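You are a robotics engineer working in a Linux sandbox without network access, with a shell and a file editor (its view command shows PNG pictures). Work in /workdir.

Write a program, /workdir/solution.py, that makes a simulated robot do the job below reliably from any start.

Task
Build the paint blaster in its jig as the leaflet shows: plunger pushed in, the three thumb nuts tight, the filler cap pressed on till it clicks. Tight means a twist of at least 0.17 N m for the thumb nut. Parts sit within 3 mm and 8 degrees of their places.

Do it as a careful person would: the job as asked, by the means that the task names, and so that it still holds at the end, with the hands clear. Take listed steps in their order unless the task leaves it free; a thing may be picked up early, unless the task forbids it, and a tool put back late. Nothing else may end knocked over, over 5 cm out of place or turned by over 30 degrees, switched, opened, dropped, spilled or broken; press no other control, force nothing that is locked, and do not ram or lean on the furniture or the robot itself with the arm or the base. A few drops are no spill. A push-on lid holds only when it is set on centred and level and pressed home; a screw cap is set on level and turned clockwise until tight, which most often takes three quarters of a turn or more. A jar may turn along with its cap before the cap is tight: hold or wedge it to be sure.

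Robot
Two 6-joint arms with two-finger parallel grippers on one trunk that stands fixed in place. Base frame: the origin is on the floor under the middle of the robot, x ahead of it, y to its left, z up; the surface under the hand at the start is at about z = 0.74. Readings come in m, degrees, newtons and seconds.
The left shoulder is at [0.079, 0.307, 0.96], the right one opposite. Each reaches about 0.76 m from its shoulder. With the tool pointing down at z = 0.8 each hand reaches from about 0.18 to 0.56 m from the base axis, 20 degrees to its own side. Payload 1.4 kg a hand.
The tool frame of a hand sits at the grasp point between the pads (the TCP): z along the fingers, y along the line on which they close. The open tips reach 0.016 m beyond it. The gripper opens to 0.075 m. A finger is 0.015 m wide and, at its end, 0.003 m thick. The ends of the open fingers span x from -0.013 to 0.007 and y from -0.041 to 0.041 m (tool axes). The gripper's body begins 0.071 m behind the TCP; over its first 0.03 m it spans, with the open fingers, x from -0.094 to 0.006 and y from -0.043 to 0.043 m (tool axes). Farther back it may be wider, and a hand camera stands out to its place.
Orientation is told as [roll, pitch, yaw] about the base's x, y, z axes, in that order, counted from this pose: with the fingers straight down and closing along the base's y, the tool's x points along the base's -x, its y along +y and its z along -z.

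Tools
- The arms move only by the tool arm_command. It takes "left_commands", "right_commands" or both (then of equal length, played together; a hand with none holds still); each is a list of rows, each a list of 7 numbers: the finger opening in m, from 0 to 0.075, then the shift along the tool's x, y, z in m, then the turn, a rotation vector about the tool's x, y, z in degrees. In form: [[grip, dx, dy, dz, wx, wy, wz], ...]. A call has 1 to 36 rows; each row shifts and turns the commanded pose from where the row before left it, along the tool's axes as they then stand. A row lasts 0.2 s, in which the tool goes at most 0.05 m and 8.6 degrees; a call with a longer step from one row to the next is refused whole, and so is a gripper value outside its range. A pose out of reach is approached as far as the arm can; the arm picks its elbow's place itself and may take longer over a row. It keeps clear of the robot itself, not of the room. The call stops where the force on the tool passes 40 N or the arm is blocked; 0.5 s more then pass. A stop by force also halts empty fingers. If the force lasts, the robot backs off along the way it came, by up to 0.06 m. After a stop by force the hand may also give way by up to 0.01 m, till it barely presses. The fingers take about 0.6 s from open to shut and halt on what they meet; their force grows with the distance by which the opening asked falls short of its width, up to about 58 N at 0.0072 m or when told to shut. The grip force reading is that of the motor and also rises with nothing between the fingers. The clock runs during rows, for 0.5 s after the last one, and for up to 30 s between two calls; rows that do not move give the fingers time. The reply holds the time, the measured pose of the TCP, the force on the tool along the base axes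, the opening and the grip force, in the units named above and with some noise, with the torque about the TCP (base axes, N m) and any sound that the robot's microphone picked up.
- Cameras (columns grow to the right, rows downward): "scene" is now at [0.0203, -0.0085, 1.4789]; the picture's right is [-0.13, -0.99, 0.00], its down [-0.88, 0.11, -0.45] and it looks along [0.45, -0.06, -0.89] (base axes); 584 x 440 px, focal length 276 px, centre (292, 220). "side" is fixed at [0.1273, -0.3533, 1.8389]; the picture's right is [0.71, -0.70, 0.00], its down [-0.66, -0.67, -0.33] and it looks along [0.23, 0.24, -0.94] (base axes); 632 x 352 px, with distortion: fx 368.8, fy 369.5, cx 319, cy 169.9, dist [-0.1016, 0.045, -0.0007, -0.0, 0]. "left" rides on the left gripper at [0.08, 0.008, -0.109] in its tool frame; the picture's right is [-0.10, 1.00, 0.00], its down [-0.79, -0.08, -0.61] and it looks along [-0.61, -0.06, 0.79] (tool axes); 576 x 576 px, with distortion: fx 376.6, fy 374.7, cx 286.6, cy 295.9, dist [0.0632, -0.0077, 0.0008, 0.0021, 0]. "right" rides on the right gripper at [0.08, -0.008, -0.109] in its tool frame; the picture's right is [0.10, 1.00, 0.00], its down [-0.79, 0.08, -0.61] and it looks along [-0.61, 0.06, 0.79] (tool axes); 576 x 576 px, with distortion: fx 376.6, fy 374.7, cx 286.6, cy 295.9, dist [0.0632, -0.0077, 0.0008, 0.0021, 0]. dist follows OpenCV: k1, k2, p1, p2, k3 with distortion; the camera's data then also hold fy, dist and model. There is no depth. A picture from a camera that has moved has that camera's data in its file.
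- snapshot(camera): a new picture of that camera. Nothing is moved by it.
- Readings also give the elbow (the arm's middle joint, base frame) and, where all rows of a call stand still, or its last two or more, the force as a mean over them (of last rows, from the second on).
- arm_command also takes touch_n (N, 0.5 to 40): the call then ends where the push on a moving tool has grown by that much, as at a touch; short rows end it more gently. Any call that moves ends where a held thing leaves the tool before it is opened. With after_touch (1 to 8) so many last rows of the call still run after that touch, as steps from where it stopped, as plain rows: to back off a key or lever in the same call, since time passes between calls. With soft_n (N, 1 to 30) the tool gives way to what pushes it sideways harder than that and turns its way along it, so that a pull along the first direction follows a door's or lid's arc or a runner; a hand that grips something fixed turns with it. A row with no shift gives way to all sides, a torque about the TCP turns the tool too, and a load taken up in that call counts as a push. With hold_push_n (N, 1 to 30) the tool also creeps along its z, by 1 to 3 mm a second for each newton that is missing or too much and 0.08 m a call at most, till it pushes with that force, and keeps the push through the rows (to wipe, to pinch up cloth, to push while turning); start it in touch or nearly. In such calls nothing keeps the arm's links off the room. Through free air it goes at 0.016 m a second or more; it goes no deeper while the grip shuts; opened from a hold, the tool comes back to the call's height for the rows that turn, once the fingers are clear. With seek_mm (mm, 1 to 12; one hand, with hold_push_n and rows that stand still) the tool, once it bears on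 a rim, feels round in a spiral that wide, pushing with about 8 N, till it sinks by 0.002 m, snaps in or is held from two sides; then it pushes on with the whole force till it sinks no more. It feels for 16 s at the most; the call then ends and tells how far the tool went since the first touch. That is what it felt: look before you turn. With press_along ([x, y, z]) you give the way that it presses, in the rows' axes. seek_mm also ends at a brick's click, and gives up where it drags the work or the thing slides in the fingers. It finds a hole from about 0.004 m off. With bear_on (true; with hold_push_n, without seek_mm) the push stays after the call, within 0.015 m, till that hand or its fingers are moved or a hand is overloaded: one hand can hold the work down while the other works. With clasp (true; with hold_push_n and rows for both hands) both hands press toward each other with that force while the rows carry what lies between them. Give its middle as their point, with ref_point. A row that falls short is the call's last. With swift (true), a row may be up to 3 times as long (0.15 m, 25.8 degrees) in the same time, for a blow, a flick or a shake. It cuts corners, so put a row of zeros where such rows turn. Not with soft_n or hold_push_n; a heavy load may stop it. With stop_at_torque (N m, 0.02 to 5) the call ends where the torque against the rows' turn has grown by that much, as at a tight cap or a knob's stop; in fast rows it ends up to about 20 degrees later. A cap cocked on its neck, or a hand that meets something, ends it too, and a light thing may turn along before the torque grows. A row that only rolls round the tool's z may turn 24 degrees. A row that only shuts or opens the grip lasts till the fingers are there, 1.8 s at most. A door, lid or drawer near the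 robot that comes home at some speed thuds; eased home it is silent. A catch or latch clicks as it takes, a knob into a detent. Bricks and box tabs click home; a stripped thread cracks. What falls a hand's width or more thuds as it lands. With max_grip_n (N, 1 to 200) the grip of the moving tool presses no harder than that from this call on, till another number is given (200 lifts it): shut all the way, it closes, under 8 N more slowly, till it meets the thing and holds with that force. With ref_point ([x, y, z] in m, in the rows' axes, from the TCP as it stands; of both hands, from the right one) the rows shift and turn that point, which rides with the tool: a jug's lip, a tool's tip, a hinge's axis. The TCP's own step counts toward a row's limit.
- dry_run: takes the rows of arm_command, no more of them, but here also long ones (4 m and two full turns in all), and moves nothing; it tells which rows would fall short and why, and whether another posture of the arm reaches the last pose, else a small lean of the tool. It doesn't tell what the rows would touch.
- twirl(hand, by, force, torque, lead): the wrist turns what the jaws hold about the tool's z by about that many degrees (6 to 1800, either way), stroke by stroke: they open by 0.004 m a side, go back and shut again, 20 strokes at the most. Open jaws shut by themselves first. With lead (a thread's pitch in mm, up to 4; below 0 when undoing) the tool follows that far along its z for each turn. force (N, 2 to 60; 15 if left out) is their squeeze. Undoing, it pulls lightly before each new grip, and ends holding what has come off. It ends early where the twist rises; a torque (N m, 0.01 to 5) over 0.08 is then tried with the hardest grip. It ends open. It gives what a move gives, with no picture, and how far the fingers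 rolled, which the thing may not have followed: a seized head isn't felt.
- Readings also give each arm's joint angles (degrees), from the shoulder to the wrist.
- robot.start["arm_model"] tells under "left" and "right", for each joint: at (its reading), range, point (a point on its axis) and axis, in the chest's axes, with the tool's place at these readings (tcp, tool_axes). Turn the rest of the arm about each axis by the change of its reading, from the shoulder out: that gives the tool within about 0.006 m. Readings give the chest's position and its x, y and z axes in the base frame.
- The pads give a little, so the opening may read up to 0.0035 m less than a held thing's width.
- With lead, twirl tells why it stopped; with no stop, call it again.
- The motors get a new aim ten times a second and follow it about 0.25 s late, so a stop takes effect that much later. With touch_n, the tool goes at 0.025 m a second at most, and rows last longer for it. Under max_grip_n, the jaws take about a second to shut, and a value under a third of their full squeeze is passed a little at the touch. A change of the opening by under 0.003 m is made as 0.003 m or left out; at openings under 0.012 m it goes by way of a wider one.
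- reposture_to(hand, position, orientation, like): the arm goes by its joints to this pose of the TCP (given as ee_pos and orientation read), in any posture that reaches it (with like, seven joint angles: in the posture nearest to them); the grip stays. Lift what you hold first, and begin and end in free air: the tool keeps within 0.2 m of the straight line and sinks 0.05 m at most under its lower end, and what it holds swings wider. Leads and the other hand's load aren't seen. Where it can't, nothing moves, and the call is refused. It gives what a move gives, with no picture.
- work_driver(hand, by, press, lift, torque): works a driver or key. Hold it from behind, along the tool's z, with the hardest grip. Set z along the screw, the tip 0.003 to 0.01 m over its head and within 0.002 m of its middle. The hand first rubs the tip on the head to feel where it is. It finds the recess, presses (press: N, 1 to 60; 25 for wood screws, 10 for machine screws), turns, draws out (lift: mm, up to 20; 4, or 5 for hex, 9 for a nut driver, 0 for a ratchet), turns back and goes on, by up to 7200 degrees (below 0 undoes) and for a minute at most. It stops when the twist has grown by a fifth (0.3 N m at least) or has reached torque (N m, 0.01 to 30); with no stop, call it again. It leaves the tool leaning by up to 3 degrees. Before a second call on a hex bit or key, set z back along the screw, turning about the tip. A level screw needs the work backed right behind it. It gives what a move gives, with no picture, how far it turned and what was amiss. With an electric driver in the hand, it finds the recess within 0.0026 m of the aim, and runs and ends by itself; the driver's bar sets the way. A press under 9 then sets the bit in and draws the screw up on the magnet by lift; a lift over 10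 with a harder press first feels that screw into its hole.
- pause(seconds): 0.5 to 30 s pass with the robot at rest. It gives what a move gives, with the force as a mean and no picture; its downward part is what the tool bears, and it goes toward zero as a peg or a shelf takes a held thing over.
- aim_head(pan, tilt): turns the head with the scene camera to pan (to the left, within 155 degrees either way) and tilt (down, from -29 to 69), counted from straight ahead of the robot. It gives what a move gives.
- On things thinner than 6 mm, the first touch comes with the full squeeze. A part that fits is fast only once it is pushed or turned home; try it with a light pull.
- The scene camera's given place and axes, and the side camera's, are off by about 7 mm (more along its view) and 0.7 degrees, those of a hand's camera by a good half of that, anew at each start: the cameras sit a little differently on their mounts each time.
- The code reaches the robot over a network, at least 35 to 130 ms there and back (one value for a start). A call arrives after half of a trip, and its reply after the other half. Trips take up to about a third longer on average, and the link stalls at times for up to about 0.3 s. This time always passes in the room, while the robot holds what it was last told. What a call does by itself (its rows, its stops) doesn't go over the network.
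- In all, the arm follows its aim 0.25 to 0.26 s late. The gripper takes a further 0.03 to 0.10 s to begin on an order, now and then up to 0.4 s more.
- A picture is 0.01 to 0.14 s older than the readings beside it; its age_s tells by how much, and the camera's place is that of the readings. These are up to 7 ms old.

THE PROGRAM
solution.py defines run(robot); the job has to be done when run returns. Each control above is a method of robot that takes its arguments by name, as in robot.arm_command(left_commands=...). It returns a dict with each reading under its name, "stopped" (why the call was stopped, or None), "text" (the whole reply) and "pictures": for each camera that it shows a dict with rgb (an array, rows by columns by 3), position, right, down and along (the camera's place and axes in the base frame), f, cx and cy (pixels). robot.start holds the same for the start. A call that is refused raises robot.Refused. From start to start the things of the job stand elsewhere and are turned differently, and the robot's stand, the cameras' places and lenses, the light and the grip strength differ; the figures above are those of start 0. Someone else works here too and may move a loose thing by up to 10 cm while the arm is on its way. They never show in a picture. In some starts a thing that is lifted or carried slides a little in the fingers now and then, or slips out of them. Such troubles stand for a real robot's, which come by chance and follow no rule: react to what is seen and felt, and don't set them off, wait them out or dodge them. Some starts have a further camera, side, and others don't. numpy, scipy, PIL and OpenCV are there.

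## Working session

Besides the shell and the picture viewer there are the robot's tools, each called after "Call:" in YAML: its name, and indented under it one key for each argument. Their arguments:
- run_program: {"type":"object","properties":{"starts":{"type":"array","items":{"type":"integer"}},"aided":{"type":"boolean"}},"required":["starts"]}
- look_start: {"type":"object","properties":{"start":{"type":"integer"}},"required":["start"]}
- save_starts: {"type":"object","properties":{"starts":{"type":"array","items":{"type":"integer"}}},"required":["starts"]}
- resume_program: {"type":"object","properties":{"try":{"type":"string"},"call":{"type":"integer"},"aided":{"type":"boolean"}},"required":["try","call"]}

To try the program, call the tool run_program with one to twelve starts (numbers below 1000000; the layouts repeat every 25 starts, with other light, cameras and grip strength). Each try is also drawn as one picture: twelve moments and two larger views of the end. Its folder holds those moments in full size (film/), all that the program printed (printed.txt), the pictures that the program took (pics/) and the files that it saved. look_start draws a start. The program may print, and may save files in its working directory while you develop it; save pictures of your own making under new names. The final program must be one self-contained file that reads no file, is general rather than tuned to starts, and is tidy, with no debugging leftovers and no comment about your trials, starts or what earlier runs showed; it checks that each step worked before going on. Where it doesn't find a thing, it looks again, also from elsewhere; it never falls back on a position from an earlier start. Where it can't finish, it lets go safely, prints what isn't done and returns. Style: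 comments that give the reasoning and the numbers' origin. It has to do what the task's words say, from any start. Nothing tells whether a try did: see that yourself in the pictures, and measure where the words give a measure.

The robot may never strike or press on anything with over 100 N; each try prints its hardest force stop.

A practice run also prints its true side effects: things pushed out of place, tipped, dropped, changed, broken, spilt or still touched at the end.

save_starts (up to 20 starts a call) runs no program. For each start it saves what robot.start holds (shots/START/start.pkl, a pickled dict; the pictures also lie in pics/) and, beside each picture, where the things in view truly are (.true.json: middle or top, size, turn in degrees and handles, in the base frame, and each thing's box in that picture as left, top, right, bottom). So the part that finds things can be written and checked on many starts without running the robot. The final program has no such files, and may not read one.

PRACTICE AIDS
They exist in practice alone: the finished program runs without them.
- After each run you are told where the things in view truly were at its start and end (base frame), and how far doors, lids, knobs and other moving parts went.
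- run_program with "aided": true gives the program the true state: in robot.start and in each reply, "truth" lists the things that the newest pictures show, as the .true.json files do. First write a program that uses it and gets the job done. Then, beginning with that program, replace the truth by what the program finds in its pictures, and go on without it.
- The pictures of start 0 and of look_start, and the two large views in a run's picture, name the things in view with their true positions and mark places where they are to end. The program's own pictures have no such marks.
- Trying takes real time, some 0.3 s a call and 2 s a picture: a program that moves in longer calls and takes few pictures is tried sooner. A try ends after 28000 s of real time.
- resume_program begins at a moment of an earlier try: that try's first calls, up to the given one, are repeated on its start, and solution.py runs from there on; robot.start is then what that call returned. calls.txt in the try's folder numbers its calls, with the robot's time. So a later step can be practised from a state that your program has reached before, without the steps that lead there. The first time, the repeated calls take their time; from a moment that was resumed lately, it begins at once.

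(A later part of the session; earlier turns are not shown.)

```bash
cd /workdir; cat src/h_handle.py src/i_job.py
```

```text
# ---------------------------------------------------------------------------------------------
# Taking and setting down. The arms yield by about 2.5 mm to a newton, so a few mm of overtravel
# are a light touch, and a part finds its way down a lead-in by itself.
# ---------------------------------------------------------------------------------------------
def approach(bench, part, arm, G, opening):
    """Brings the hand just above its pose G in the part's frame, and sees twice where the part is."""
    bench.make_way(arm)
    arm.opening = opening
    bench.travel(arm, shift(z=50) @ part.T @ G)
    for rise, reach in ((22, 12), (0, 4)):
        pic = bench.look(arm)
        # A part in the jig has just been seen from two sides, which is better than one look among the others.
        if not part.seated:
            fit = refit(bench, pic, part, reach)
            say('take', part.kind.name, rise, fit.score, small(inv(part.T) @ blend([fit])))  # dev
            if fit.score < 0.3:
                raise Again(f'the {part.kind.name} is not where it was')
            part.put(blend([fit]))
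            if arm.slack(part.T @ G) < -2.5:
                raise Replan(f'the {part.kind.name} is beyond this grasp')
        if rise:
            arm.move(shift(z=rise) @ part.T @ G)


def touch_down(bench, part, arm, G):
    """A touch on the flat top beside the part tells the hand's height better than the pictures do."""
    goal, fingers = part.T @ G, hand_shape(round(arm.width), 'fingers roots body')
    V = apply(goal, fingers.verts)
    tips = V[V[:, 2] < V[:, 2].min() + 0.5]
    under = floor(np.vstack([tips + d for d in (4 * X, 4 * Y, -4 * X, -4 * Y)]), bench.bodies())
    down = shift(z=under.max() - tips[0, 2]) @ goal
    if np.ptp(under) > 1 or clearance((fingers, shift(z=3) @ down), bench.bodies()) < 2:
        return
    for depth in (6, 13):
        arm.move(shift(z=-depth) @ down, mm=5, free=False)
        # Friction alone holds the hand up to 3 mm above its aim.
        if (miss := arm.tool[2, 3] - down[2, 3]) > 3 - depth:
            break
    # The lowest part is 11 mm high.
    if miss > 9:
        raise Again('the fingers came down on something')
    before = arm.tool
    arm.touched(under.max())
    # The part was seen from the hand, so it shifts with it.
    part.put(shift(*(arm.tool - before)[:3, 3]) @ part.T)


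def take(bench, part, hold):
    """Grips the part. Its pose in the tool frame is kept as arm.held."""
    arm, grasp, kind = hold.arm, hold.grasp, part.kind
    G = inv(part.T) @ hold.T @ grasp.T
    approach(bench, part, arm, G, grasp.opening(hold.spare))
    bench.misses[arm, grasp] += 1
    touch_down(bench, part, arm, G)
    goal = part.T @ G
    for _ in range(3):
        arm.move(goal, mm=10)
        say('at', small(inv(goal) @ arm.tool))  # dev
        if abs(arm.tool[2, 3] - goal[2, 3]) < 1.2 and abs((inv(goal) @ arm.tool)[0, 3]) < 2.5:
            break
    if arm.tool[2, 3] > goal[2, 3] + 3.5:
        raise Again(f'the fingers came down on the {kind.name}')
    if kind is TANK and grasp.width < 20:
        # The filler neck is only 6 mm high, so the tips are set right down on the tank beside it.
        arm.move(grasp.opening(8), shift(z=-4) @ goal, mm=4, free=False)
        say('at', small(inv(goal) @ arm.tool), arm.force)  # dev
    arm.fingers(0, max_grip_n=kind.squeeze)
    say('width', arm.width, grasp.width)  # dev
    # The opening reads up to 3.5 mm less than the thing is wide.
    if abs(arm.width - grasp.width + 1) > 4:
        raise Again(f'the fingers missed the {kind.name}')
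    bench.misses[arm, grasp] -= 1
    # The fingers centre and square the part between them; along the pads it stays where it lay.
    error = untwist(inv(arm.tool) @ goal) * (1, 0, 1, 0.5, 1, 0.5)
    arm.load, arm.grasp, arm.held = part, grasp, twist(error) @ inv(grasp.T)
    part.seated = False


def lift(bench, arm):
    arm.move(shift(z=30) @ arm.tool)
    check_load(bench, arm, fresh=True)


def check_load(bench, arm, fresh=False):
    """Sees how the load lies in the fingers.

    The first view has the plainest background; later ones replace it only if the load has slid,
    and never for the spring, through which the background shows.
    """
    part = arm.load
    if not arm.holding:
        raise Again(f'the {part.kind.name} has slipped out')
    pic = bench.look(arm)
    tool = pic.cam @ inv(arm.seat())
    if fresh or not part.kind.shape.rough:
        frame = flat(*tool[:3, 3], yaw_of(tool @ turn(Z, 90)) + 90)
        others = [pic.hand] + bench.bodies(but=part)
        near, wide = (Fit(pic, part.kind.shape, tool @ arm.held, spread_of((mm, 0.7, mm / 1.5), (0.3, pitch, 1.5)),
                          reach, others, frame) for mm, pitch, reach in ((1.5, 0.05, 5), (4, 2, 16)))
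        say('held', near.score, small(inv(frame) @ blend([near]) @ inv(tool @ arm.held) @ frame), wide.score, small(inv(frame) @ blend([wide]) @ inv(tool @ arm.held) @ frame), arm.width, pic.fixed)  # dev
        fit = wide if wide.score > near.score + 0.1 else near
        T = blend([fit])
        if fit.score > 0.3 and (fresh or fit is wide or gap(T, tool @ arm.held)[0] > 1.5):
            arm.held = inv(tool) @ T
    part.T = tool @ arm.held


def let_go(arm, spare):
    # The strain is taken out of the arm first, or the hand would jump as the fingers open.
    start, width = arm.tool, arm.width
    arm.move(start, free=False)
    for rise in (3, 5, 7, 10, 14):
        arm.fingers(width + spare + 1)
        if arm.width > min(width + 2.5, WIDE - 3):
            break
        # Tips that are stuck in a pocket would lift the shell by it. Shut, they come out with the part.
        say('STUCK', arm.width, width)  # dev
        arm.fingers(0)
        arm.move(shift(z=rise) @ start, free=False)
    arm.load, arm.opening = None, min(width + spare + 1, WIDE)
    arm.move(shift(z=45) @ arm.tool)


def lay_down(bench, part, hold):
    arm = hold.arm
    bench.travel(arm, shift(z=20) @ hold.T @ inv(arm.held))
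    check_load(bench, arm)
    arm.move(hold.T @ inv(arm.held), mm=6, push=-2 * Z)
    say('laid', small(inv(hold.T) @ arm.tool @ arm.held), arm.force)  # dev
    part.level = TABLE
    part.put(arm.tool @ arm.held)
    let_go(arm, hold.spare)


def nudge(bench, part):
    """Slides the part over the table to where it is easier to take."""
    if bench.on_jig(part.kind, part.T):
        raise Again(f'the {part.kind.name} lies on the jig where no hand can take it')
    arm, T, opening, path = plan_nudge(bench, part)
    G = inv(part.T) @ T
    approach(bench, part, arm, G, opening)
    touch_down(bench, part, arm, G)
    T = part.T @ G
    arm.move(T, mm=8, free=False)
    if opening:
        arm.fingers(0, max_grip_n=20)
    arm.move([M @ T for M in path], mm=10, degrees=5, free=False)
    part.T = path[-1] @ part.T
    if opening:
        arm.fingers(max(opening, arm.width + 10))
    arm.move(shift(z=45) @ arm.tool)


def hover(bench, arm, T, rim):
    """Brings the load by sight to 3 mm above the rim that it would land on if it missed T."""
    bench.travel(arm, shift(z=rim + 25) @ T @ inv(arm.held))
    check_load(bench, arm)
    T = shift(z=rim + 3) @ T
    for _ in range(3):
        arm.move(T @ inv(arm.held), mm=10)
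        check_load(bench, arm)
        say('off', small(inv(T) @ arm.load.T))  # dev
        if np.linalg.norm((arm.load.T - T)[:2, 3]) < 2.5:
            break


def offset(arm, T):
    """Where the load is, seen from the pose T."""
    return (inv(T) @ arm.tool @ arm.held)[:3, 3]


def ring(radius, u=X, v=Y):
    """Shifts that go once and a little more round a circle and end at its middle."""
    return [shift(*radius * (u * np.cos(a) + v * np.sin(a))) for a in np.arange(15) * np.pi / 6] + [np.eye(4)]


def feel_in(arm, T, enough, radii=(2, 3.5, 5, 6.5, 8)):
    """Lowers the load to T; where it lands on a rim, it is slid round in widening circles.

    The joints' friction swallows the first 3 mm of a circle. Gives the height that is left.
    """
    radii, goal = list(radii), T @ inv(arm.held)
    while (before := offset(arm, T)[2]) > enough:
        arm.move(shift(z=max(before - 6, -3)) @ goal, mm=2.5, free=False)
        say('down', small(inv(T) @ arm.tool @ arm.held), arm.force)  # dev
        if (height := offset(arm, T)[2]) > max(before - 1.5, enough):
            if not radii:
                break
            arm.move([shift(z=height - 1) @ S @ goal for S in ring(radii.pop(0))], mm=2.5, push=-1.5 * Z)
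            say('ring', radii, small(inv(T) @ arm.tool @ arm.held), arm.force)  # dev
    return offset(arm, T)[2]


# ---------------------------------------------------------------------------------------------
# Fitting. Each routine starts with the part in the hand and ends with the hand clear above it.
# ---------------------------------------------------------------------------------------------
def drop_in(bench, arm, T):
    kind = arm.load.kind
    hover(bench, arm, T, kind.rim)
    # The height is felt to about 1 mm, so in the shallowest pockets the search is kept short.
    height = feel_in(arm, T, min(kind.rim / 2, 2.5), (2, 3.5, 5, 6.5, 8) if kind.rim > 4 else (2, 3.5, 5))
    if height > 3.5:
        raise Again(f'the {kind.name} does not go down')
    # The trigger is free to swing on its pin, 3 degrees toward its spring and 12 away; it is left on the safe side.
    T = T @ turn(Z, 2 * (kind is TRIGGER))
    # A tube that still feels high may have gone in with one end only; a stroke along it lets the other follow.
    along = T[:3, 0] * (4 if kind in (CYLINDER, BARREL) and height > 1.2 else 1)
    arm.move([shift(z=height - 1) @ S @ T @ inv(arm.held) for S in ring(1.5, along, T[:3, 1])], mm=2.5, push=-3 * Z)
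    say('push', small(inv(T) @ arm.tool @ arm.held), arm.force)  # dev
    let_go(arm, 4)


def slide(arm, T):
    """Slides the plunger along the bore to T, 3.5 mm short of where it would bottom. Gives the way that is left.

    The hand aims a little low all the way: a rod that rides high lifts the cylinder out of its pocket.
    """
    lead, radii, low = 0.0, [2, 3.5, 5], shift(z=-2) @ T
    with contextlib.suppress(Again):
        for _ in range(14):
            left = offset(arm, T)[0]
            say('slide', small(inv(T) @ arm.tool @ arm.held), arm.force)  # dev
            if abs(left) < 0.8:
                break
            arm.move(low @ shift(max(left - 14, lead)) @ inv(arm.held), mm=4, free=False)
            now = offset(arm, T)[0]
            if now < 5:
                lead = np.clip(lead - 0.7 * now, -6, 6)
            elif now > left - 3:
                # The tip has met the cylinder's face beside the bore.
                if not radii:
                    break
                path = [low @ shift(now - 5) @ S @ inv(arm.held) for S in ring(radii.pop(0), Y, Z)]
                arm.move(path, mm=2.5, free=False)
    arm.load.T, arm.load.seated = T @ shift(offset(arm, T)[0]), True
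    return offset(arm, T)[0]


def slide_in(bench, arm, T):
    """The plunger is laid into the muzzle's notch, which guides it into the bore."""
    plunger = arm.load
    hover(bench, arm, T @ shift(STROKE), PLUNGER.rim)
    feel_in(arm, T @ shift(STROKE), 1.5, (2, 3.5))
    if slide(arm, T) > 5 and arm.holding:
        plunger.seated = False
        arm.move(T @ shift(STROKE) @ inv(arm.held), mm=6, free=False)
        raise Again('the plunger does not go in')
    let_go(arm, 10)
    trim(bench, plunger)


def screw_on(bench, arm, T):
    """Runs a nut down its stud stroke by stroke and tightens it."""
    def arc(start, end, aside=Z):
        angles = np.linspace(start, end, int(abs(start - end) / 10) + 2)
        return [T @ turn(Z, a) @ shift(*aside) @ inv(arm.held) for a in angles]

    def stroke(*legs, **options):
        """Gives the twist on the nut and where the pads' middle is from it; they roll off it if it stands."""
        with contextlib.suppress(Again):
            arm.move(*legs, free=False, **options)
        moment = arm.moment + np.cross(arm.tool[:3, 3] - T[:3, 3], arm.force) / 1000
        say('nut', small(inv(T) @ arm.tool @ arm.held), arm.force, moment, arm.width, lead)  # dev
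        return moment[2], -(inv(arm.tool @ arm.held) @ T)[:3, 3]

    def regrip(start, end, *more, force):
        """The open hand swings back and shuts again. It aims beside the nut by as much as it used to lag."""
        nonlocal lead
        torque, off = stroke(width + 14, arc(start, end, Z + lead), 0, *more, degrees=24, swift=True, max_grip_n=force)
        if abs(off[0]) < 10:
            lead = np.clip(lead - np.clip(0.5 * (off - Z), -1.5, 1.5), (-5, 0, -3), (5, 0, 1))
        return torque, off[0]

    # The nut drops over the stud's end and meets the thread 9 mm above its seat.
    top = shift(z=9) @ T @ turn(Z, SWING)
    hover(bench, arm, top, NUT.rim - 9)
    if feel_in(arm, top, 2) > 3:
        raise Again('the thumb nut does not go on its stud')
    width, at, lead, free, firm = arm.width, -SWING, np.zeros(3), [], 0
    stroke(arc(SWING, at, 8 * Z), push=-2 * Z)
    # However the nut was held so far, from now on it belongs in the middle of the pads.
    arm.load, arm.held = None, inv(arm.grasp.T)
    # The 9 mm take some 19 strokes of 120 degrees. They are fast till the nut shows signs of standing.
    for _ in range(21):
        torque, off = regrip(at, SWING, arc(SWING, -SWING), force=30)
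        free.append(torque)
        if len(free) > 14 and (torque - np.median(free) > 0.14 or abs(off) > 5):
            break
        if len(free) < 4 and arm.width < width / 2:
            raise Again('the thumb nut has come off its stud')
    # The twist reads true to about 0.05 N m, so it has to read 0.21 three times. The pads slip at
    # about 0.01 N m for each N of grip, which keeps the thread safe. They hold better on some
    # turns of the knurl than on others, so each new grip begins at another angle.
    for k in range(30):
        at, before = SWING - 7.5 * (k % 4), at
        if abs(regrip(before, at, force=min(36 + 2 * k, 56))[1]) > 4:
            continue
        for at in np.arange(at - 15, -SWING - 1, -15):
            torque, off = stroke(arc(at + 15, at))
            firm += torque - np.median(free) > 0.21 and arm.width > width / 2
            if firm == 3:
                say('TIGHT', len(free), k)  # dev
                return let_go(arm, 14)
            if abs(off[0]) > 6:
                break
    raise Failed('a thumb nut does not get tight')


def press_on(bench, arm, T):
    """Sets the cap on the tank's neck and presses, harder and harder, till the microphone hears it snap."""
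    hover(bench, arm, T, CAP.rim)
    height = feel_in(arm, T, 4)
    if height > 5:
        raise Again('the filler cap does not go on')
    arm.heard = ''
    # The pads carry about as much as they grip, and the robot stops a push at 40 N.
    arm.fingers(0, max_grip_n=55)
    for force in (12, 18, 24, 30, 35, 40, 45):
        # The robot may cut a hard push short; what counts is the sound.
        with contextlib.suppress(Again):
            arm.move(shift(z=height) @ T @ inv(arm.held), push=-force * Z)
        say('press', force, small(inv(T) @ arm.tool @ arm.held), arm.force, arm.heard)  # dev
        if 'snap' in arm.heard or 'click' in arm.heard:
            arm.move(T @ inv(arm.held), free=False)
            return let_go(arm, 8)
    raise Again('the filler cap does not click')


# ---------------------------------------------------------------------------------------------
# Checking what has been fitted.
# ---------------------------------------------------------------------------------------------
def presence(bench, pic, part):
    """The share of the part's pixels whose hue is nearer to its own than to that of what lies behind it."""
    px = pic.pixels(apply(part.T, part.kind.shape.skin))
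    px = px[pic.inside(px)][:2000]
    if not len(px):
        return 0.0
    bodies = [(shape, inv(pic.cam) @ T) for shape, T in [part.body, pic.hand] + bench.bodies(but=part)]
    here, gone = (tones(0.6 * PAINT_RGB[cast(some, pic.rays(px))[2]])[:, 1:] for some in (bodies, bodies[1:]))
    seen, change = tones(sample(pic.layer(0.6), px[None])[0])[:, 1:], here - gone
    telling = np.linalg.norm(change, axis=1) > 0.3
    return (((seen - (here + gone) / 2) * change).sum(1)[telling] > 0).sum() / (telling.sum() + 1)


def misplaced(bench, arm, part, limit):
    """Where the seated part is seen, if its views agree that it is that many mm or 6 degrees off; else None."""
    kind, T, seen = part.kind, part.T, []
    middle = T @ shift(*kind.shape.middle)
    for angle in (0, 50, -50):
        pic = bench.visit(arm, middle[:3, 3], 200, angle) if angle else bench.look(arm)
        if not pic:
            continue
        fit = Fit(pic, kind.shape, T, spread_of((3, 3, 0.3), (2, 2, 4)), 11, [pic.hand] + bench.bodies(but=part), middle)
        off = untwist(inv(middle) @ fit.T @ inv(T) @ middle)
        say('RESULT', kind.name, fit.score, presence(bench, pic, part), off * (1, 1, 1, 57.3, 57.3, 57.3), pic.fixed)  # dev
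        # An empty pocket has much the same outline as its part, and scores up to 0.4.
        if presence(bench, pic, part) > 0.5 or fit.score > 0.5:
            seen.append([*off[:2], np.degrees(off[5])])
            x, y, turned = np.mean(seen, axis=0)
            if np.hypot(x, y) < limit and abs(turned) < 6:
                return None
    if not seen or np.hypot(x, y) > 6:
        raise Again(f'the {kind.name} is not in its place')
    return middle @ flat(x, y, 0, turned) @ inv(middle) @ T


def handiest(bench, part, T):
    return min(holds(bench, part, T, seated=True).values(), key=lambda h: h.cost + h.grasp.cost, default=None)


def set_right(bench, arm, part):
    """Takes a seated part again and sets it in anew, twice at the most, while it is seen out of place."""
    # The spring's outline is vague by 3 mm.
    T, limit = part.T, 4.5 if part.kind is SPRING else 2.6
    for more in (0, 0.4, 1.2):
        seen = misplaced(bench, arm, part, limit + more)
        if seen is None or more > 1 or not (hold := handiest(bench, part, T)):
            return seen is None
        say('REDO', part.kind.name)  # dev
        arm, part.T = hold.arm, seen
        take(bench, part, Hold(arm, hold.grasp, seen @ inv(T) @ hold.T, 9))
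        lift(bench, arm)
        drop_in(bench, arm, hold.T)
        part.T, part.seated = T, True


def see_depth(bench, plunger):
    """Sees from the side how far the plunger has slid. It also rolls onto a flat of its 12-sided rod.

    Glare on the knob shifts its edges by a mm in one view, and the other way in a view 25 degrees round.
    """
    knob, seen = plunger.T @ shift(*PLUNGER.patch), []
    arm = bench.nearest(knob[:3, 3])
    for angle in np.array([0, 25, -25]) - arm.bearing(knob[:3, 3]):
        if len(seen) < 2 and (pic := bench.visit(arm, knob[:3, 3], 200, angle)):
            fit = Fit(pic, KNOB, plunger.T, spread_of((4, 0.5, 0.3), (8, 0.3, 0.5)), 16,
                      [pic.hand] + bench.bodies(but=plunger), knob)
            say('DEPTH', fit.score, apply(inv(bench.jig) @ fit.T, PLUNGER.patch)[0] - 39.6, pic.fixed)  # dev
            if fit.score > 0.2:
                seen.append(apply(inv(knob) @ fit.T, PLUNGER.patch)[0])
    if not seen:
        raise Again('the plunger is not to be seen in its place')
    plunger.T = plunger.T @ shift(np.mean(seen))


def trim(bench, plunger, limit=1.5):
    """Slides the plunger to its seat again, thrice at the most, while it is seen that many mm off."""
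    seat = bench.jig @ PLUNGER.seats[0]
    for more in (0, 0.3, 0.6, 1):
        see_depth(bench, plunger)
        right = gap(seat, plunger.T)[0] < limit + more
        if right or more == 1 or not (hold := handiest(bench, plunger, seat)):
            return right
        say('REDO plunger', hold.arm.name, hold.grasp.lean)  # dev
        with contextlib.suppress(Again):
            take(bench, plunger, Hold(hold.arm, hold.grasp, plunger.T, 10))
            slide(hold.arm, seat)
        let_go(hold.arm, max(hold.grasp.opening(8) - hold.arm.width, 3))


def set_in(bench, part, hold):
    """Fits the part that the hand holds, and checks it. Nut and cap tell by feel and sound."""
    special = {PLUNGER: slide_in, NUT: screw_on, CAP: press_on}.get(part.kind)
    part.level = None
    (special or drop_in)(bench, hold.arm, hold.T)
    if not part.seated:
        part.T, part.seated = hold.T, True
    if not special and not set_right(bench, hold.arm, part):
        print(f'The {part.kind.name} may not sit quite right.')
    if part.kind is COVER:
        bench.landmark = SHUT
# ---------------------------------------------------------------------------------------------
# The job.
# ---------------------------------------------------------------------------------------------
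def free_hands(bench):
    """Lays down what a hand still holds, and brings both hands up clear."""
    for arm in bench.arms:
        if part := arm.load:
            part.T = arm.tool @ arm.held
        if arm.holding:
            arm.move(shift(z=40) @ arm.tool, free=False)
            part.T = arm.tool @ arm.held
            mine = {(arm, arm.grasp): Hold(arm, arm.grasp, part.T, 14)}
            if laying := staging(bench, part, mine, mine)[2]:
                lay_down(bench, part, laying)
        elif part:
            # What has slipped out lies somewhere below.
            part.T = shift(z=floor(part.middle[None], bench.stands)[0] - lowest([part.body])) @ part.T
        if arm.load or lowest([(hand_shape(round(arm.width)), arm.tool)]) < CRUISE - 5:
            let_go(arm, 10)


def install(bench, kind, seat):
    """Brings a part of that kind to its seat, whatever has to be looked for or tried again on the way."""
    doubtful, trouble = None, False
    for _ in range(14):
        try:
            if trouble:
                free_hands(bench)
            if doubtful or not bench.loose(kind):
                locate(bench, kind, doubtful)
            doubtful, trouble = None, False
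            seatings = holds(bench, bench.loose(kind)[0], seat, seated=True)
            if not seatings:
                raise Failed(f'no hand can set the {kind.name} in its place')
            (_, first, end), part = min(((plan(bench, p, seatings), p) for p in bench.loose(kind)), key=lambda v: v[0][0])
            doubtful = part
            if first is None:
                nudge(bench, part)
                continue
            say('PLAN', kind.name, first.arm.name, first.grasp.lean, first.grasp.width, end in seatings.values())  # dev
            take(bench, part, first)
            lift(bench, first.arm)
            if end in seatings.values():
                return set_in(bench, part, end)
            lay_down(bench, part, end)
            doubtful = None
        except Again as why:
            print(f'{kind.name}: {why}; trying again')
            say('AGAIN', kind.name, why)  # dev
            doubtful, trouble = None if isinstance(why, Replan) else doubtful, True
    raise Failed(f'the {kind.name} could not be fitted')


def mind_plunger(bench, limit):
    """The plunger runs free in its bore, and wanders by a mm or two as a nut is turned."""
    try:
        return trim(bench, next(p for p in bench.parts if p.kind is PLUNGER and p.seated), limit)
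    except Again as why:
        print(f'plunger: {why}')
        return False


def run(robot):
    bench = Bench(robot)
    steps = [(kind, kind.seats[ORDER[:i].count(kind)]) for i, kind in enumerate(ORDER)]
    pushed_in = False
    try:
        for arm in bench.arms:
            bench.park(arm)
        bench.find_jig()
        survey(bench, ORDER)
        while steps:
            keep_state(bench, 14 - len(steps))  # dev
            kind, seat = steps[0]
            install(bench, kind, bench.jig @ seat)
            steps.pop(0)
            if kind in (COVER, NUT, CAP):
                pushed_in = mind_plunger(bench, 1.5 if steps else 2.0)
    except (Again, Failed, robot.Refused) as why:
        print(f'Stopped: {why}')
    try:
        free_hands(bench)
        for arm in bench.arms:
            bench.park(arm)
    except (Again, robot.Refused) as why:
        print(f'The hands could not be drawn back: {why}')
    if steps:
        print('Not fitted: ' + ', '.join(kind.name for kind, _ in steps))
    else:
        print('The blaster is built.' if pushed_in else 'All parts are fitted, but the plunger is not at its depth.')
```

```bash
cd /workdir; cat src/c_models.py; cat dev/x_full.py; cat dev/build.py
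```

```text
# ---------------------------------------------------------------------------------------------
# The things. Their sizes are measured from close pictures of the kit and of the grippers.
# ---------------------------------------------------------------------------------------------
TABLE = 740.0       # the world's z is counted so that the table is here; each arm is calibrated to it
BOARD = 8.0         # thickness of the jig's board
AXIS = 17.0         # height above the board of the axis that the inner parts share


def painted(paint, *solids):
    return [(solid, paint) for solid in solids]


def rod(y, z, profile, n=16):
    """Round solid along x; the profile lists (radius, x)."""
    return along_x(lathe(y, z, profile, n))


def hole(x, y, r, z):
    return post(x, y, r, z - 1, z + 0.1, 12)


# The blaster's frame: x toward the muzzle, y toward the tank, z up from the board, and the origin
# at the lower rear corner of the body.
BODY = [(3.9, 0), (214.2, 0), (220, 5.8), (220, 64.7), (214.9, 69.8), (11.9, 69.8), (0, 57.9), (0, 3.9)]
HANDLE = [(4, -0.2), (-13.3, -74.4), (-8.4, -80.1), (19.7, -80.1), (26.9, -73.6), (43.6, -0.2)]
STUDS = [(16.8, 54.1), (206.2, 34.1), (8.8, -66.2)]


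def jig_items(teal):
    """The board with its pegs, and the shell of these solids with its studs."""
    pegs = [(6, -86.7), (90, -7), (185.1, -6.7), (-6.6, 29.8), (40, 76.2), (185.1, 76.3), (226.5, 35.7)]
    return (painted('teal', *teal) + painted('black', *[post(x, y, 5.6, 0, 5, 12) for x, y in pegs])
            + painted('metal', *[post(x, y, 3.1, 31.5, 44, 12) for x, y in STUDS])
            + painted('wood', box(-30, 270, -98.3, 133.2, -BOARD, 0)))


def shell_solids():
    solids = [prism(BODY, 0, 2.9), prism(HANDLE, 0, 2.9), post(57.9, 13.5, 7.2, 2.9, 11)]
    solids += walls(BODY, 2.9, 2.9, 16, [(0, 0, 48.9, 66.9, 10.4), (2, 1, 15.2, 26.7, 12),
                                         (2, 1, 45.3, 58.5, 10.9), (4, 0, 97.7, 80.2, 8.8)])
    solids += walls(HANDLE, 2.9, 2.9, 16) + [post(89, y, 2.3, 2.9, 20.5, 12) for y in (19.9, 49.9)]
    solids += [post(x, y, 4.5, 2.9, 31.5) for x, y in STUDS]
    # Pockets: middle, opening, turn, height of the floor and of the rim.
    for x, y, dx, dy, yaw, floor, rim in ((152.1, 20.9, 80.1, 28, 0, 3.1, 9), (147.1, 52, 73.8, 15.6, 0, 8.9, 12.3),
                                          (201.3, 52, 19.6, 17.7, 0, 7.6, 10.4), (37.9, 30, 21.6, 12.7, 0, 10.5, 16.1),
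                                          (16.9, -31.3, 21.6, 41.7, -13, 3.1, 9.6)):
        solids += pocket(x, y, dx, dy, 2.9, rim, 3.3, yaw)
        solids.append(apply(flat(x, y, 0, yaw), box(-dx / 2, dx / 2, -dy / 2, dy / 2, 1, floor)))
    return solids


JIG = Shape(jig_items(shell_solids()) + painted('metal', post(57.9, 13.5, 1.8, 11, 27, 8)), 2.5)
# The leaflet leans back by 30 degrees; its frame is at the middle of its foot, x away from the reader.
LEAFLET = Shape(painted('white', apply(turn(Y, 30), box(0, 3, -210, 210, 0, 303))), 8)
# The corners of the table top; the jig is screwed to it.
TOP = np.array([(-520, -190), (775, 460)])
# The plate that the arms stand on, in the base frame. Going by its own readings, the robot also keeps
# its hands 16 mm off the plate's lower edge.
PLATE = Shape(painted('black', box(-100, 160, -450, 450, 800, 895)), 12), np.eye(4)
KEEP_OUT = Shape(painted('black', box(-100, 176, -450, 450, 800, 850)), 12), np.eye(4)

# A finger in the tool frame: z, far edge (the near edge is x = 6), inner and outer face from the pad.
FINGER = [(16, -4.9, 0, 2.8), (4, -15.9, 0, 4.9), (-8, -26.7, 0.55, 6.8), (-22, -39.3, 1.4, 11.9),
          (-36, -52.6, 2.1, 18.5), (-54, -85, 2.1, 27), (-68, -100, 2.1, 27)]


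@functools.cache
def hand_shape(opening, pieces='fingers roots body wrist'):
    """The gripper at that opening in whole mm, or some pieces of it."""
    solids = {'fingers': [], 'roots': [], 'body': [box(-96, 6, -52, 52, -96, -65)],
              'wrist': [apply(shift(87, 0, -119) @ turn(Y, -37.6), box(-13, 13, -22, 22, -13, 13)),
                        box(-14, 85, -14, 14, -122, -110), post(-44, 0, 32, -130, -96, 8),
                        post(-44, 0, 85, -210, -130, 8)]}
    for s in (1, -1):
        rings = np.array([[(x, s * (opening / 2 + y), z) for x, y in ((far, a), (6, a), (6, b), (far, b))]
                          for z, far, a, b in FINGER])
        for k in range(len(rings) - 1):
            solids['fingers' if k < 4 else 'roots'].append(rings[k:k + 2])
    return Shape(painted('finger', *[s for name in pieces.split() for s in solids[name]]),
                 4 if 'wrist' in pieces else 2)


class Kind:
    """A kind of part, in a frame that has z = 0 under it and its axes as in the blaster.

    seats: its places in the blaster. period: the turn after which it looks the same (0: round).
    grips: (x, y, direction of closing or None for any, width, height of the finger tips, height at
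    which the pads should bear, shifts allowed along the pads). rim: how high it sits if it misses
    its seat. squeeze: the grip in N. lies: its pose on a level top.
    """

    def __init__(self, name, items, seats, period, grips, rim, squeeze=25, rough=False, lies=np.eye(4)):
        self.name, self.seats, self.period, self.grips = name, seats, period, grips
        self.rim, self.squeeze, self.lies = rim, squeeze, lies
        self.shape = Shape(items, 1.5 if np.ptp(np.vstack([s[0] for s, _ in items]), axis=0).max() < 120 else 3, rough)
        # The portion in the first paint is what shows as a patch: its middle, and its size, long side first.
        self.paint = items[0][1]
        V = np.vstack([s.reshape(-1, 3) for s, paint in items if paint == self.paint])
        self.patch, self.size = (V.min(0) + V.max(0)) / 2, np.r_[np.sort(np.ptp(V, axis=0)[:2])[::-1], np.ptp(V[:, 2])]


def rounded_box(a, b, h, r):
    c = np.radians([90 * k + 30 * j for k in range(4) for j in range(4)])
    corner = np.repeat([(1, 1), (-1, 1), (-1, -1), (1, -1)], 4, 0) * (a - r, b - r)
    return np.array([np.c_[corner + r * max(np.cos(t), 0.01) * np.c_[np.cos(c), np.sin(c)],
                           np.full(16, (r if k < 4 else h - r) + r * np.sin(t))]
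                     for k, t in enumerate(np.radians([-90, -60, -30, 0, 0, 30, 60, 90]))])


def spool(paint, half, flange, side, r):
    """A tube between two square flanges."""
    return painted(paint, rod(0, side, [(r, flange - half), (r, half - flange)], 20),
                   *[box(x, x + flange, -side, side, 0, 2 * side) for x in (-half, half - flange)])


def tank_items():
    # The body is a super-ellipsoid: a little fuller than an ellipsoid, seen from the side.
    t = np.radians(np.linspace(-82, 82, 12))
    body = lathe(0, 0, np.c_[np.cos(t) ** 0.72, np.sign(t) * np.abs(np.sin(t)) ** 0.72], 28)
    neck = apply(shift(-11.3, 0, 18) @ turn(Z, 90), rod(0, 0, [(7.9, -32.5), (7.9, -20)]))
    return painted('pink', body * (48, 25.9, 18.3) + (0, 0, 18), post(15.6, 0, 7.9, 18, 42), neck,
                   *[box(-22.4, -0.2, y, y + 3.7, 7.3, 28.7) for y in (-36.2, -28.5)])


CHAMBER = Kind('air chamber', painted('blue', rounded_box(10.85, 21, 25.8, 4.5)), [flat(16.9, -31.3, 3, -13)], 180,
               [(0, 0, 0, 22, 14.5, 19, (0, -6, 6)), (0, 0, 90, 42, 14.5, 19, (0,))], 6.6)
VALVE = Kind('valve block',
             painted('purple', prism([(-15.1, -21.1), (-11.2, -25), (14.9, -25), (14.9, 25), (-11.2, 25),
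                                      (-15.1, 21.1)], 0.7, 24.1))
             + painted('hole', hole(0, -15, 2.8, 24.1), hole(0, 15, 2.8, 24.1))
             + painted('metal', *[rod(y, 13.7, [(2.9, 14.9), (2.9, 19.4)], 12) for y in (-15, 15)]),
             [flat(89, 34.9, 3, 0)], 360, [(0, 0, 0, 30, 12, 18, (0,)), (0, 0, 90, 50, 14.5, 19, (0,))], 17.5)
CYLINDER = Kind('pump cylinder',
                spool('white', 40, 5.2, 14, 12.2) + painted('hole', rod(0, 14, [(5.5, 39), (5.5, 40.1)])),
                [flat(152.1, 20.9, 3, 0)], 360, [(0, 0, 90, 24.4, 11, 14, (0, -10, 10, -22, 22))], 6)
PLUNGER = Kind('plunger', painted('yellow', box(31.2, 48, -11, 11, 0, 22))
               + painted('rod', rod(0, 11, [(3.8, -48), (4.8, -47), (4.8, 31.2)])),
               [flat(197.5, 20.9, AXIS - 11, 0)], 360,
               [(39.6, 0, 90, 22, 5, 13, (0,)), (39.6, 0, 90, 22, 13, 17.5, (0,)),
                (-5, 0, 90, 9.6, 7.5, 11, (0, -18, -33, 18))], 4, 40,
               lies=shift(z=8.5) @ turn(Y, -4.5) @ shift(z=-11))
KNOB = Shape(PLUNGER.shape.items[:1], 1)
NOZZLE = Kind('nozzle', painted('orange', box(-22.5, -3.1, -9, 9, 0, 18), rod(0, 9, [(5.7, -3.1), (5.7, 8.2)]),
                                rod(0, 9, [(8.8, 8.2), (8.8, 15.2), (4.6, 22.5)])),
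              [flat(214.1, 52, 8, 0)], 360,
              [(0, 0, 0, 45, 4.5, 9, (0,)), (-12.8, 0, 90, 18, 8.5, 13, (0, -5, 5))], 2.5)
BARREL = Kind('barrel', spool('metal', 37, 4.8, 8, 6.1), [flat(147.1, 52, 9, 0)], 180,
              [(0, 0, 90, 12.2, 5.4, 8.5, (0, -10, 10))], 3.3)
SPRING = Kind('spring', painted('metal', rod(0, 6.5, [(6.7, -11), (6.7, 11)])), [flat(37.9, 30, 10.5, 0)], 180,
              [(0, 0, 0, 22, 6.3, 9, (0,)), (0, 0, 90, 13, 3, 6.5, (0,))], 5.6, 15, rough=True)
TRIGGER = Kind('trigger',
               painted('red', post(0, 0, 8.2, 0.4, 11.6),
                       *[prism(o, 0.4, 11.6) for o in ([(-5, 0), (5.7, 0), (3.1, 22), (-4.7, 22)],
                                                       [(-6, 0), (-6.1, -27.8), (1.7, -25.9), (6.8, 0)],
                                                       [(-6.1, -27.8), (1.9, -38.9), (7.7, -41), (1.7, -25.9)])])
               + painted('hole', hole(0, 0, 2.4, 11.6)),
               [flat(57.9, 13.5, 11, 0)], 360,
               [(0, 0, 0, 16.4, 4.5, 8, (0, -2.5, 2.5)), (3.5, -9.5, 97, 64, 3.5, 7.5, (0,))], 16)
TANK = Kind('tank', tank_items(), [flat(100.3, 98.8, 0, 0)], 360,
            [(9, 0, 90, 49.5, 16.5, 18.5, (0, -4, 4, -8, 8)), (15.6, 0, None, 15.8, 37, 39.5, (0,))], 8, 40)
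COVER = Kind('cover', painted('teal', prism(BODY, 0, 15.8), prism(HANDLE, 0, 15.8))
             + painted('yellow', box(48.6, 143.5, 24.4, 37.6, 15.8, 25.4))
             + painted('hole', *[hole(x, y, 3.5, 15.8) for x, y in STUDS])
             + painted('white', *[box(x, x + 4.1, 13.4, 59, 15, 16.1) for x in (157.7, 166.7, 175.7)]),
             [flat(0, 0, 16.5, 0)], 360, [(90, 31, 90, 15, 17.5, 22, (0, -12, 12))], 15, 55)
# Once the cover hides the shell's inside, the cameras go by this model of the two.
SHUT = Shape(jig_items([prism(BODY, 0, 32.3), prism(HANDLE, 0, 32.3)])
             + [(apply(COVER.seats[0], solid), paint) for solid, paint in COVER.shape.items[2:]], 2.5)
NUT = Kind('thumb nut', painted('black', post(0, 0, 11.7, 0.3, 10.6, 24)) + painted('hole', hole(0, 0, 3.3, 10.6)),
           [flat(x, y, 32, 0) for x, y in STUDS], 0, [(0, 0, None, 23.4, 2.5, 7, (0,))], 12)
CAP = Kind('filler cap', painted('yellow', post(0, 0, 11.3, 0.6, 11.3, 24)), [TANK.seats[0] @ shift(15.6, 0, 34)], 0,
           [(0, 0, None, 23, 4.5, 8, (0,))], 8, 40)
# A wooden rest for the plunger and the spring, which has to stay where it is.
REST_TOP = 5.0
REST = Kind('plunger rest', painted('wood', box(-62, 62, -32, 32, 0, REST_TOP), box(31, 39, 6, 26, REST_TOP, 11),
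                                    *pocket(0, -18, 23, 14, REST_TOP, 9, 2.5)), [], 360, [], 0)
# The leaflet's order, steps 2 to 10.
ORDER = [CHAMBER, VALVE, CYLINDER, PLUNGER, NOZZLE, BARREL, SPRING, TRIGGER, TANK, COVER, NUT, NUT, NUT, CAP]
_run=run
def run(robot):
    robot=Log(robot)
    try: _run(robot)
    finally: save()
"""build.py [final] | build.py x_file.py [run tag]  (the state kept under that tag in that run is embedded)"""
import glob,sys,re,pickle,base64
src=[open(f).read().rstrip('\n') for f in sorted(glob.glob('/workdir/src/*.py'))]
if sys.argv[1:]==['final']: src=[re.sub(r'(?m)^.*# dev\n?','',s).rstrip('\n') for s in src]
else:
    src+=[open('/workdir/dev/'+f).read() for f in ('hooks.py',sys.argv[1])]
    S={}
    for a in sys.argv[2:]:
        run,tag=a.split(':'); run=glob.glob(f'/workdir/runs/{run}*')[0]
        l=[l for l in pickle.load(open(f'{run}/log.pkl','rb')) if l[2]=='state' and str(l[3])==tag][0]
        print('resume',run.split('/')[-1],'call',l[1]); S[a]=(l[1],l[3],l[4])
    if S: src.append(f"STATE=_pk.loads(_b64.b64decode({base64.b64encode(pickle.dumps(S))!r}))")
open('/workdir/solution.py','w').write('\n\n\n'.join(src)+'\n')
```

```bash
cd /workdir/dev; cat P; cat tr.py; cat calls.py; grep -n "" ../runs/029_start143/printed.txt | head -40; W=170 ./P 029_start143 0 9999 'PLAN|AGAIN|FOUND|REDO|STUCK' | head -70
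```

```text
#!/bin/bash
python /workdir/dev/p.py "$@" | sed 's/np.float64//g; s/\([0-9]\)\.0\b/\1/g; s/-0 /0 /g' | grep -v "^[0-9]* bore" | cut -c1-${W:-170}
"""tr.py run from to regex: true poses in the blaster's frame at the snapshots"""
import sys,glob,pickle,re,numpy as np
run=sorted(glob.glob(f'/workdir/runs/{sys.argv[1]}*'))[0]; a,b=int(sys.argv[2]),int(sys.argv[3]); S=None
L=pickle.load(open(run+'/log.pkl','rb')); S=[np.array(x['centre'])*1000 for l in L if l[0]=='call' for x in l[4].get('truth') or [] if 'shell' in x['name']][0]; prev=None
for l in L:
    if l[0]!='call' or not l[4].get('truth'): continue
    for x in l[4]['truth']:
        if 'shell' in x['name'] and S is None: S=np.array(x['centre'])*1000
    if a<=l[1]<=b and l[2]=='snapshot':
        o=[f"{x['name'].split()[-1]} ({S[1]+103.5-x['centre'][1]*1000:.1f} {x['centre'][0]*1000-S[0]-5:.1f} {x['centre'][2]*1000-748:.1f} y{x['yaw']+90:.0f} t{x['tilt']:.0f})" for x in l[4]['truth'] if re.search(sys.argv[4],x['name'])]
        if o and o!=prev: print(l[1],' '.join(o)); prev=o
"""calls.py run from to: readings"""
import pickle,sys,glob,numpy as np
run=sorted(glob.glob(f'/workdir/runs/{sys.argv[1]}*'))[0]; a,b=int(sys.argv[2]),int(sys.argv[3])
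for l in pickle.load(open(run+'/log.pkl','rb')):
    if l[0]=='call' and a<=l[1]<=b and l[2]!='snapshot':
        r=l[4]; h='left' if 'left_commands' in l[3] else 'right'; rows=l[3].get(h+'_commands',[[0]])
        print(l[1],h[0],(np.array(r[h+'_ee_pos'])*1000).round(1),r[h+'_orientation'],'F',r[h+'_force'],'w %.1f asked %.1f'%(r[h+'_gripper_width']*1000,rows[-1][0]*1000),'grip',r[h+'_finger_force'],len(rows),{k:v for k,v in l[3].items() if 'comm' not in k} or '',r.get('heard') or '',(r['stopped'] or '')[:60])
1:valve block: the valve block is not where it was; trying again
2:spring: the spring is not in its place; trying again
3:spring: the spring lies on the jig where no hand can take it; trying again
4:spring: the fingers came down on the spring; trying again
5:spring: the spring lies on the jig where no hand can take it; trying again
6:spring: the spring is not in its place; trying again
7:spring: the fingers came down on the spring; trying again
8:spring: the spring lies on the jig where no hand can take it; trying again
9:spring: the spring lies on the jig where no hand can take it; trying again
10:Stopped: the spring is nowhere to be seen
11:Not fitted: spring, trigger, tank, cover, thumb nut, thumb nut, thumb nut, filler cap
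12:calls 897 cpu 729 MB 289
48 FOUND [('plunger rest', [600, 326, 746], (0.67), True)] MISSING []
48 FOUND [('pump cylinder', [372, 384, 754], (0.2), False), ('pump cylinder', [463, -301, 754], (0.23), False), ('barrel', [375, 380, 748], (0.49), False), ('nozzle', [46
48 PLAN air chamber right 20 22 True
70 PLAN valve block right 20 30 True
72 AGAIN valve block the valve block is not where it was
79 FOUND [('valve block', [462, -267, 752], (0.51), True)] MISSING []
79 PLAN valve block right 20 30 True
147 FOUND [('pump cylinder', [549, 405, 755], (0.27), False), ('pump cylinder', [566, 305, 758], (0.15), False), ('pump cylinder', [539, -312, 754], (0.56), True), ('pump
147 PLAN pump cylinder right 10 24.40 False
164 PLAN pump cylinder right 10 24.40 True
230 FOUND [('plunger', [549, 397, 748], (0.6), True)] MISSING []
230 PLAN plunger left 46 22 False
245 PLAN plunger right 10 22 True
274 REDO plunger right 10
291 PLAN nozzle right 10 45 True
311 PLAN barrel right 35 12.20 True
330 PLAN spring left 35 22 True
365 AGAIN spring the spring is not in its place
369 FOUND [('spring', [641, -21, 746], 0, False), ('spring', [642, 39, 746], (0.31), False), ('spring', [649, -14, 746], 0, False)] MISSING ['spring']
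371 FOUND [('spring', [488, 45, 759], (0.48), True), ('spring', [641, -21, 746], (0), False), ('spring', [642, 39, 746], (0.31), False), ('spring', [649, -14, 746], 0, Fa
371 AGAIN spring the spring lies on the jig where no hand can take it
375 FOUND [('spring', [487, 45, 759], 0, False), ('spring', [651, -20, 746], 0, False), ('spring', [658, 35, 746], 0, False), ('spring', [649, -13, 746], 0, False)] MISSI
377 FOUND [('spring', [486, 46, 759], 0, False), ('spring', [486, 46, 757], 0, False), ('spring', [651, -20, 746], 0, False), ('spring', [658, 35, 746], 0, False), ('spri
379 FOUND [('spring', [486, 46, 759], 0, False), ('spring', [486, 46, 757], 0, False), ('spring', [651, -20, 746], 0, False), ('spring', [658, 35, 746], 0, False), ('spri
425 FOUND [('spring', [491, 45, 757], (0.5), True), ('spring', [640, 34, 746], (0.09), False), ('spring', [496, 106, 755], (0), False), ('spring', [640, -12, 746], (0.03)
425 PLAN spring left 20 22 True
432 AGAIN spring the fingers came down on the spring
439 FOUND [('spring', [639, -15, 746], 0, False), ('spring', [658, 35, 746], 0, False), ('spring', [649, -13, 746], 0, False)] MISSING ['spring']
441 FOUND [('spring', [486, 46, 757], 0, False), ('spring', [639, -15, 746], 0, False), ('spring', [658, 35, 746], 0, False), ('spring', [649, -13, 746], 0, False)] MISSI
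443 FOUND [('spring', [486, 46, 757], 0, False), ('spring', [639, -15, 746], (0.21), False), ('spring', [658, 35, 746], 0, False), ('spring', [649, -13, 746], 0, False)] 
489 FOUND [('spring', [487, 47, 759], 0, False), ('spring', [496, 108, 756], (0.05), False), ('spring', [653, -22, 746], 0, False), ('spring', [411, 110, 744], 0, False),
535 FOUND [('spring', [489, 44, 753], (0.4), True), ('spring', [491, 46, 757], 0, False), ('spring', [568, 373, 752], (0.22), False), ('spring', [646, 40, 746], (0.14), F
535 AGAIN spring the spring lies on the jig where no hand can take it
539 FOUND [('spring', [655, -26, 746], 0, False), ('spring', [649, -13, 746], 0, False)] MISSING ['spring']
541 FOUND [('spring', [486, 47, 759], 0, False), ('spring', [655, -26, 746], 0, False), ('spring', [649, -13, 746], 0, False)] MISSING ['spring']
543 FOUND [('spring', [486, 47, 759], 0, False), ('spring', [655, -26, 746], 0, False), ('spring', [485, 35, 757], 0, False), ('spring', [649, -13, 746], 0, False)] MISSI
589 FOUND [('spring', [491, 46, 757], (0.33), True), ('spring', [641, 34, 746], 0, False), ('spring', [485, 48, 757], 0, False), ('spring', [651, -12, 746], 0, False), ('
589 PLAN spring left 20 22 True
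624 AGAIN spring the spring is not in its place
628 FOUND [('spring', [505, 48, 761], (0.35), False), ('spring', [505, 48, 760], (0.37), False), ('spring', [384, 67, 757], (0.2), False), ('spring', [502, 46, 763], (0.3
630 FOUND [('spring', [503, 47, 767], (0.32), False), ('spring', [501, 46, 767], (0.31), False), ('spring', [501, 46, 766], (0.32), False), ('spring', [384, 67, 757], (0.
632 FOUND [('spring', [502, 48, 766], (0.34), False), ('spring', [502, 47, 765], (0.35), True), ('spring', [502, 47, 766], (0.31), False), ('spring', [390, 65, 756], (0.2
632 PLAN spring left 20 13 False
639 AGAIN spring the fingers came down on the spring
646 FOUND [('spring', [502, 48, 763], (0.22), False), ('spring', [502, 48, 763], (0.25), False), ('spring', [502, 48, 764], (0.23), False), ('spring', [658, -25, 746], 0,
648 FOUND [('spring', [502, 48, 767], (0.26), False), ('spring', [502, 48, 766], (0.21), False), ('spring', [502, 47, 767], (0.25), False), ('spring', [658, -25, 746], 0,
650 FOUND [('spring', [501, 47, 766], (0.27), False), ('spring', [502, 48, 764], (0.22), False), ('spring', [502, 48, 764], (0.22), False), ('spring', [658, -25, 746], 0,
696 FOUND [('spring', [504, 46, 761], (0.27), False), ('spring', [502, 48, 762], (0.27), False), ('spring', [502, 48, 762], (0.27), False), ('spring', [657, 32, 746], 0, 
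742 FOUND [('spring', [500, 51, 776], (0.23), False), ('spring', [503, 45, 764], (0.3), True), ('spring', [503, 44, 764], (0.28), False), ('spring', [467, 38, 756], (0.21
742 AGAIN spring the spring lies on the jig where no hand can take it
746 FOUND [('spring', [504, 49, 761], (0.25), False), ('spring', [505, 49, 761], (0.25), False), ('spring', [503, 48, 763], (0.21), False), ('spring', [657, 34, 746], 0, 
748 FOUND [('spring', [501, 47, 767], (0.23), False), ('spring', [501, 47, 768], (0.23), False), ('spring', [500, 44, 766], (0.21), False), ('spring', [657, 34, 746], 0, 
750 FOUND [('spring', [500, 46, 766], (0.2), False), ('spring', [501, 48, 766], (0.21), False), ('spring', [501, 46, 767], (0.21), False), ('spring', [657, 34, 746], 0, F
796 FOUND [('spring', [502, 47, 765], (0.11), False), ('spring', [532, 29, 756], (0.14), False), ('spring', [502, 47, 770], (0.11), False), ('spring', [506, 48, 766], (0.
796 AGAIN spring the spring lies on the jig where no hand can take it
800 FOUND [('spring', [293, 118, 746], (0), False), ('spring', [538, 30, 756], (0.18), False), ('spring', [687, -42, 746], 0, False)] MISSING ['spring']
802 FOUND [('spring', [293, 118, 746], (0), False), ('spring', [532, 29, 759], (0.3), False), ('spring', [538, 29, 757], (0.26), False), ('spring', [687, -42, 746], 0, Fa
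804 FOUND [('spring', [293, 118, 746], (0), False), ('spring', [532, 29, 759], (0.28), False), ('spring', [538, 29, 757], (0.25), False), ('spring', [687, -42, 746], 0, F
850 FOUND [('spring', [469, 37, 757], (0.14), False), ('spring', [530, 28, 757], (0.15), False), ('spring', [396, 351, 746], 0, False), ('spring', [505, 45, 762], (0.18),
896 FOUND [('spring', [505, 45, 761], (0.28), False), ('spring', [504, 44, 763], (0.24), False), ('spring', [467, 38, 754], (0.04), False), ('spring', [505, 45, 763], (0.
```

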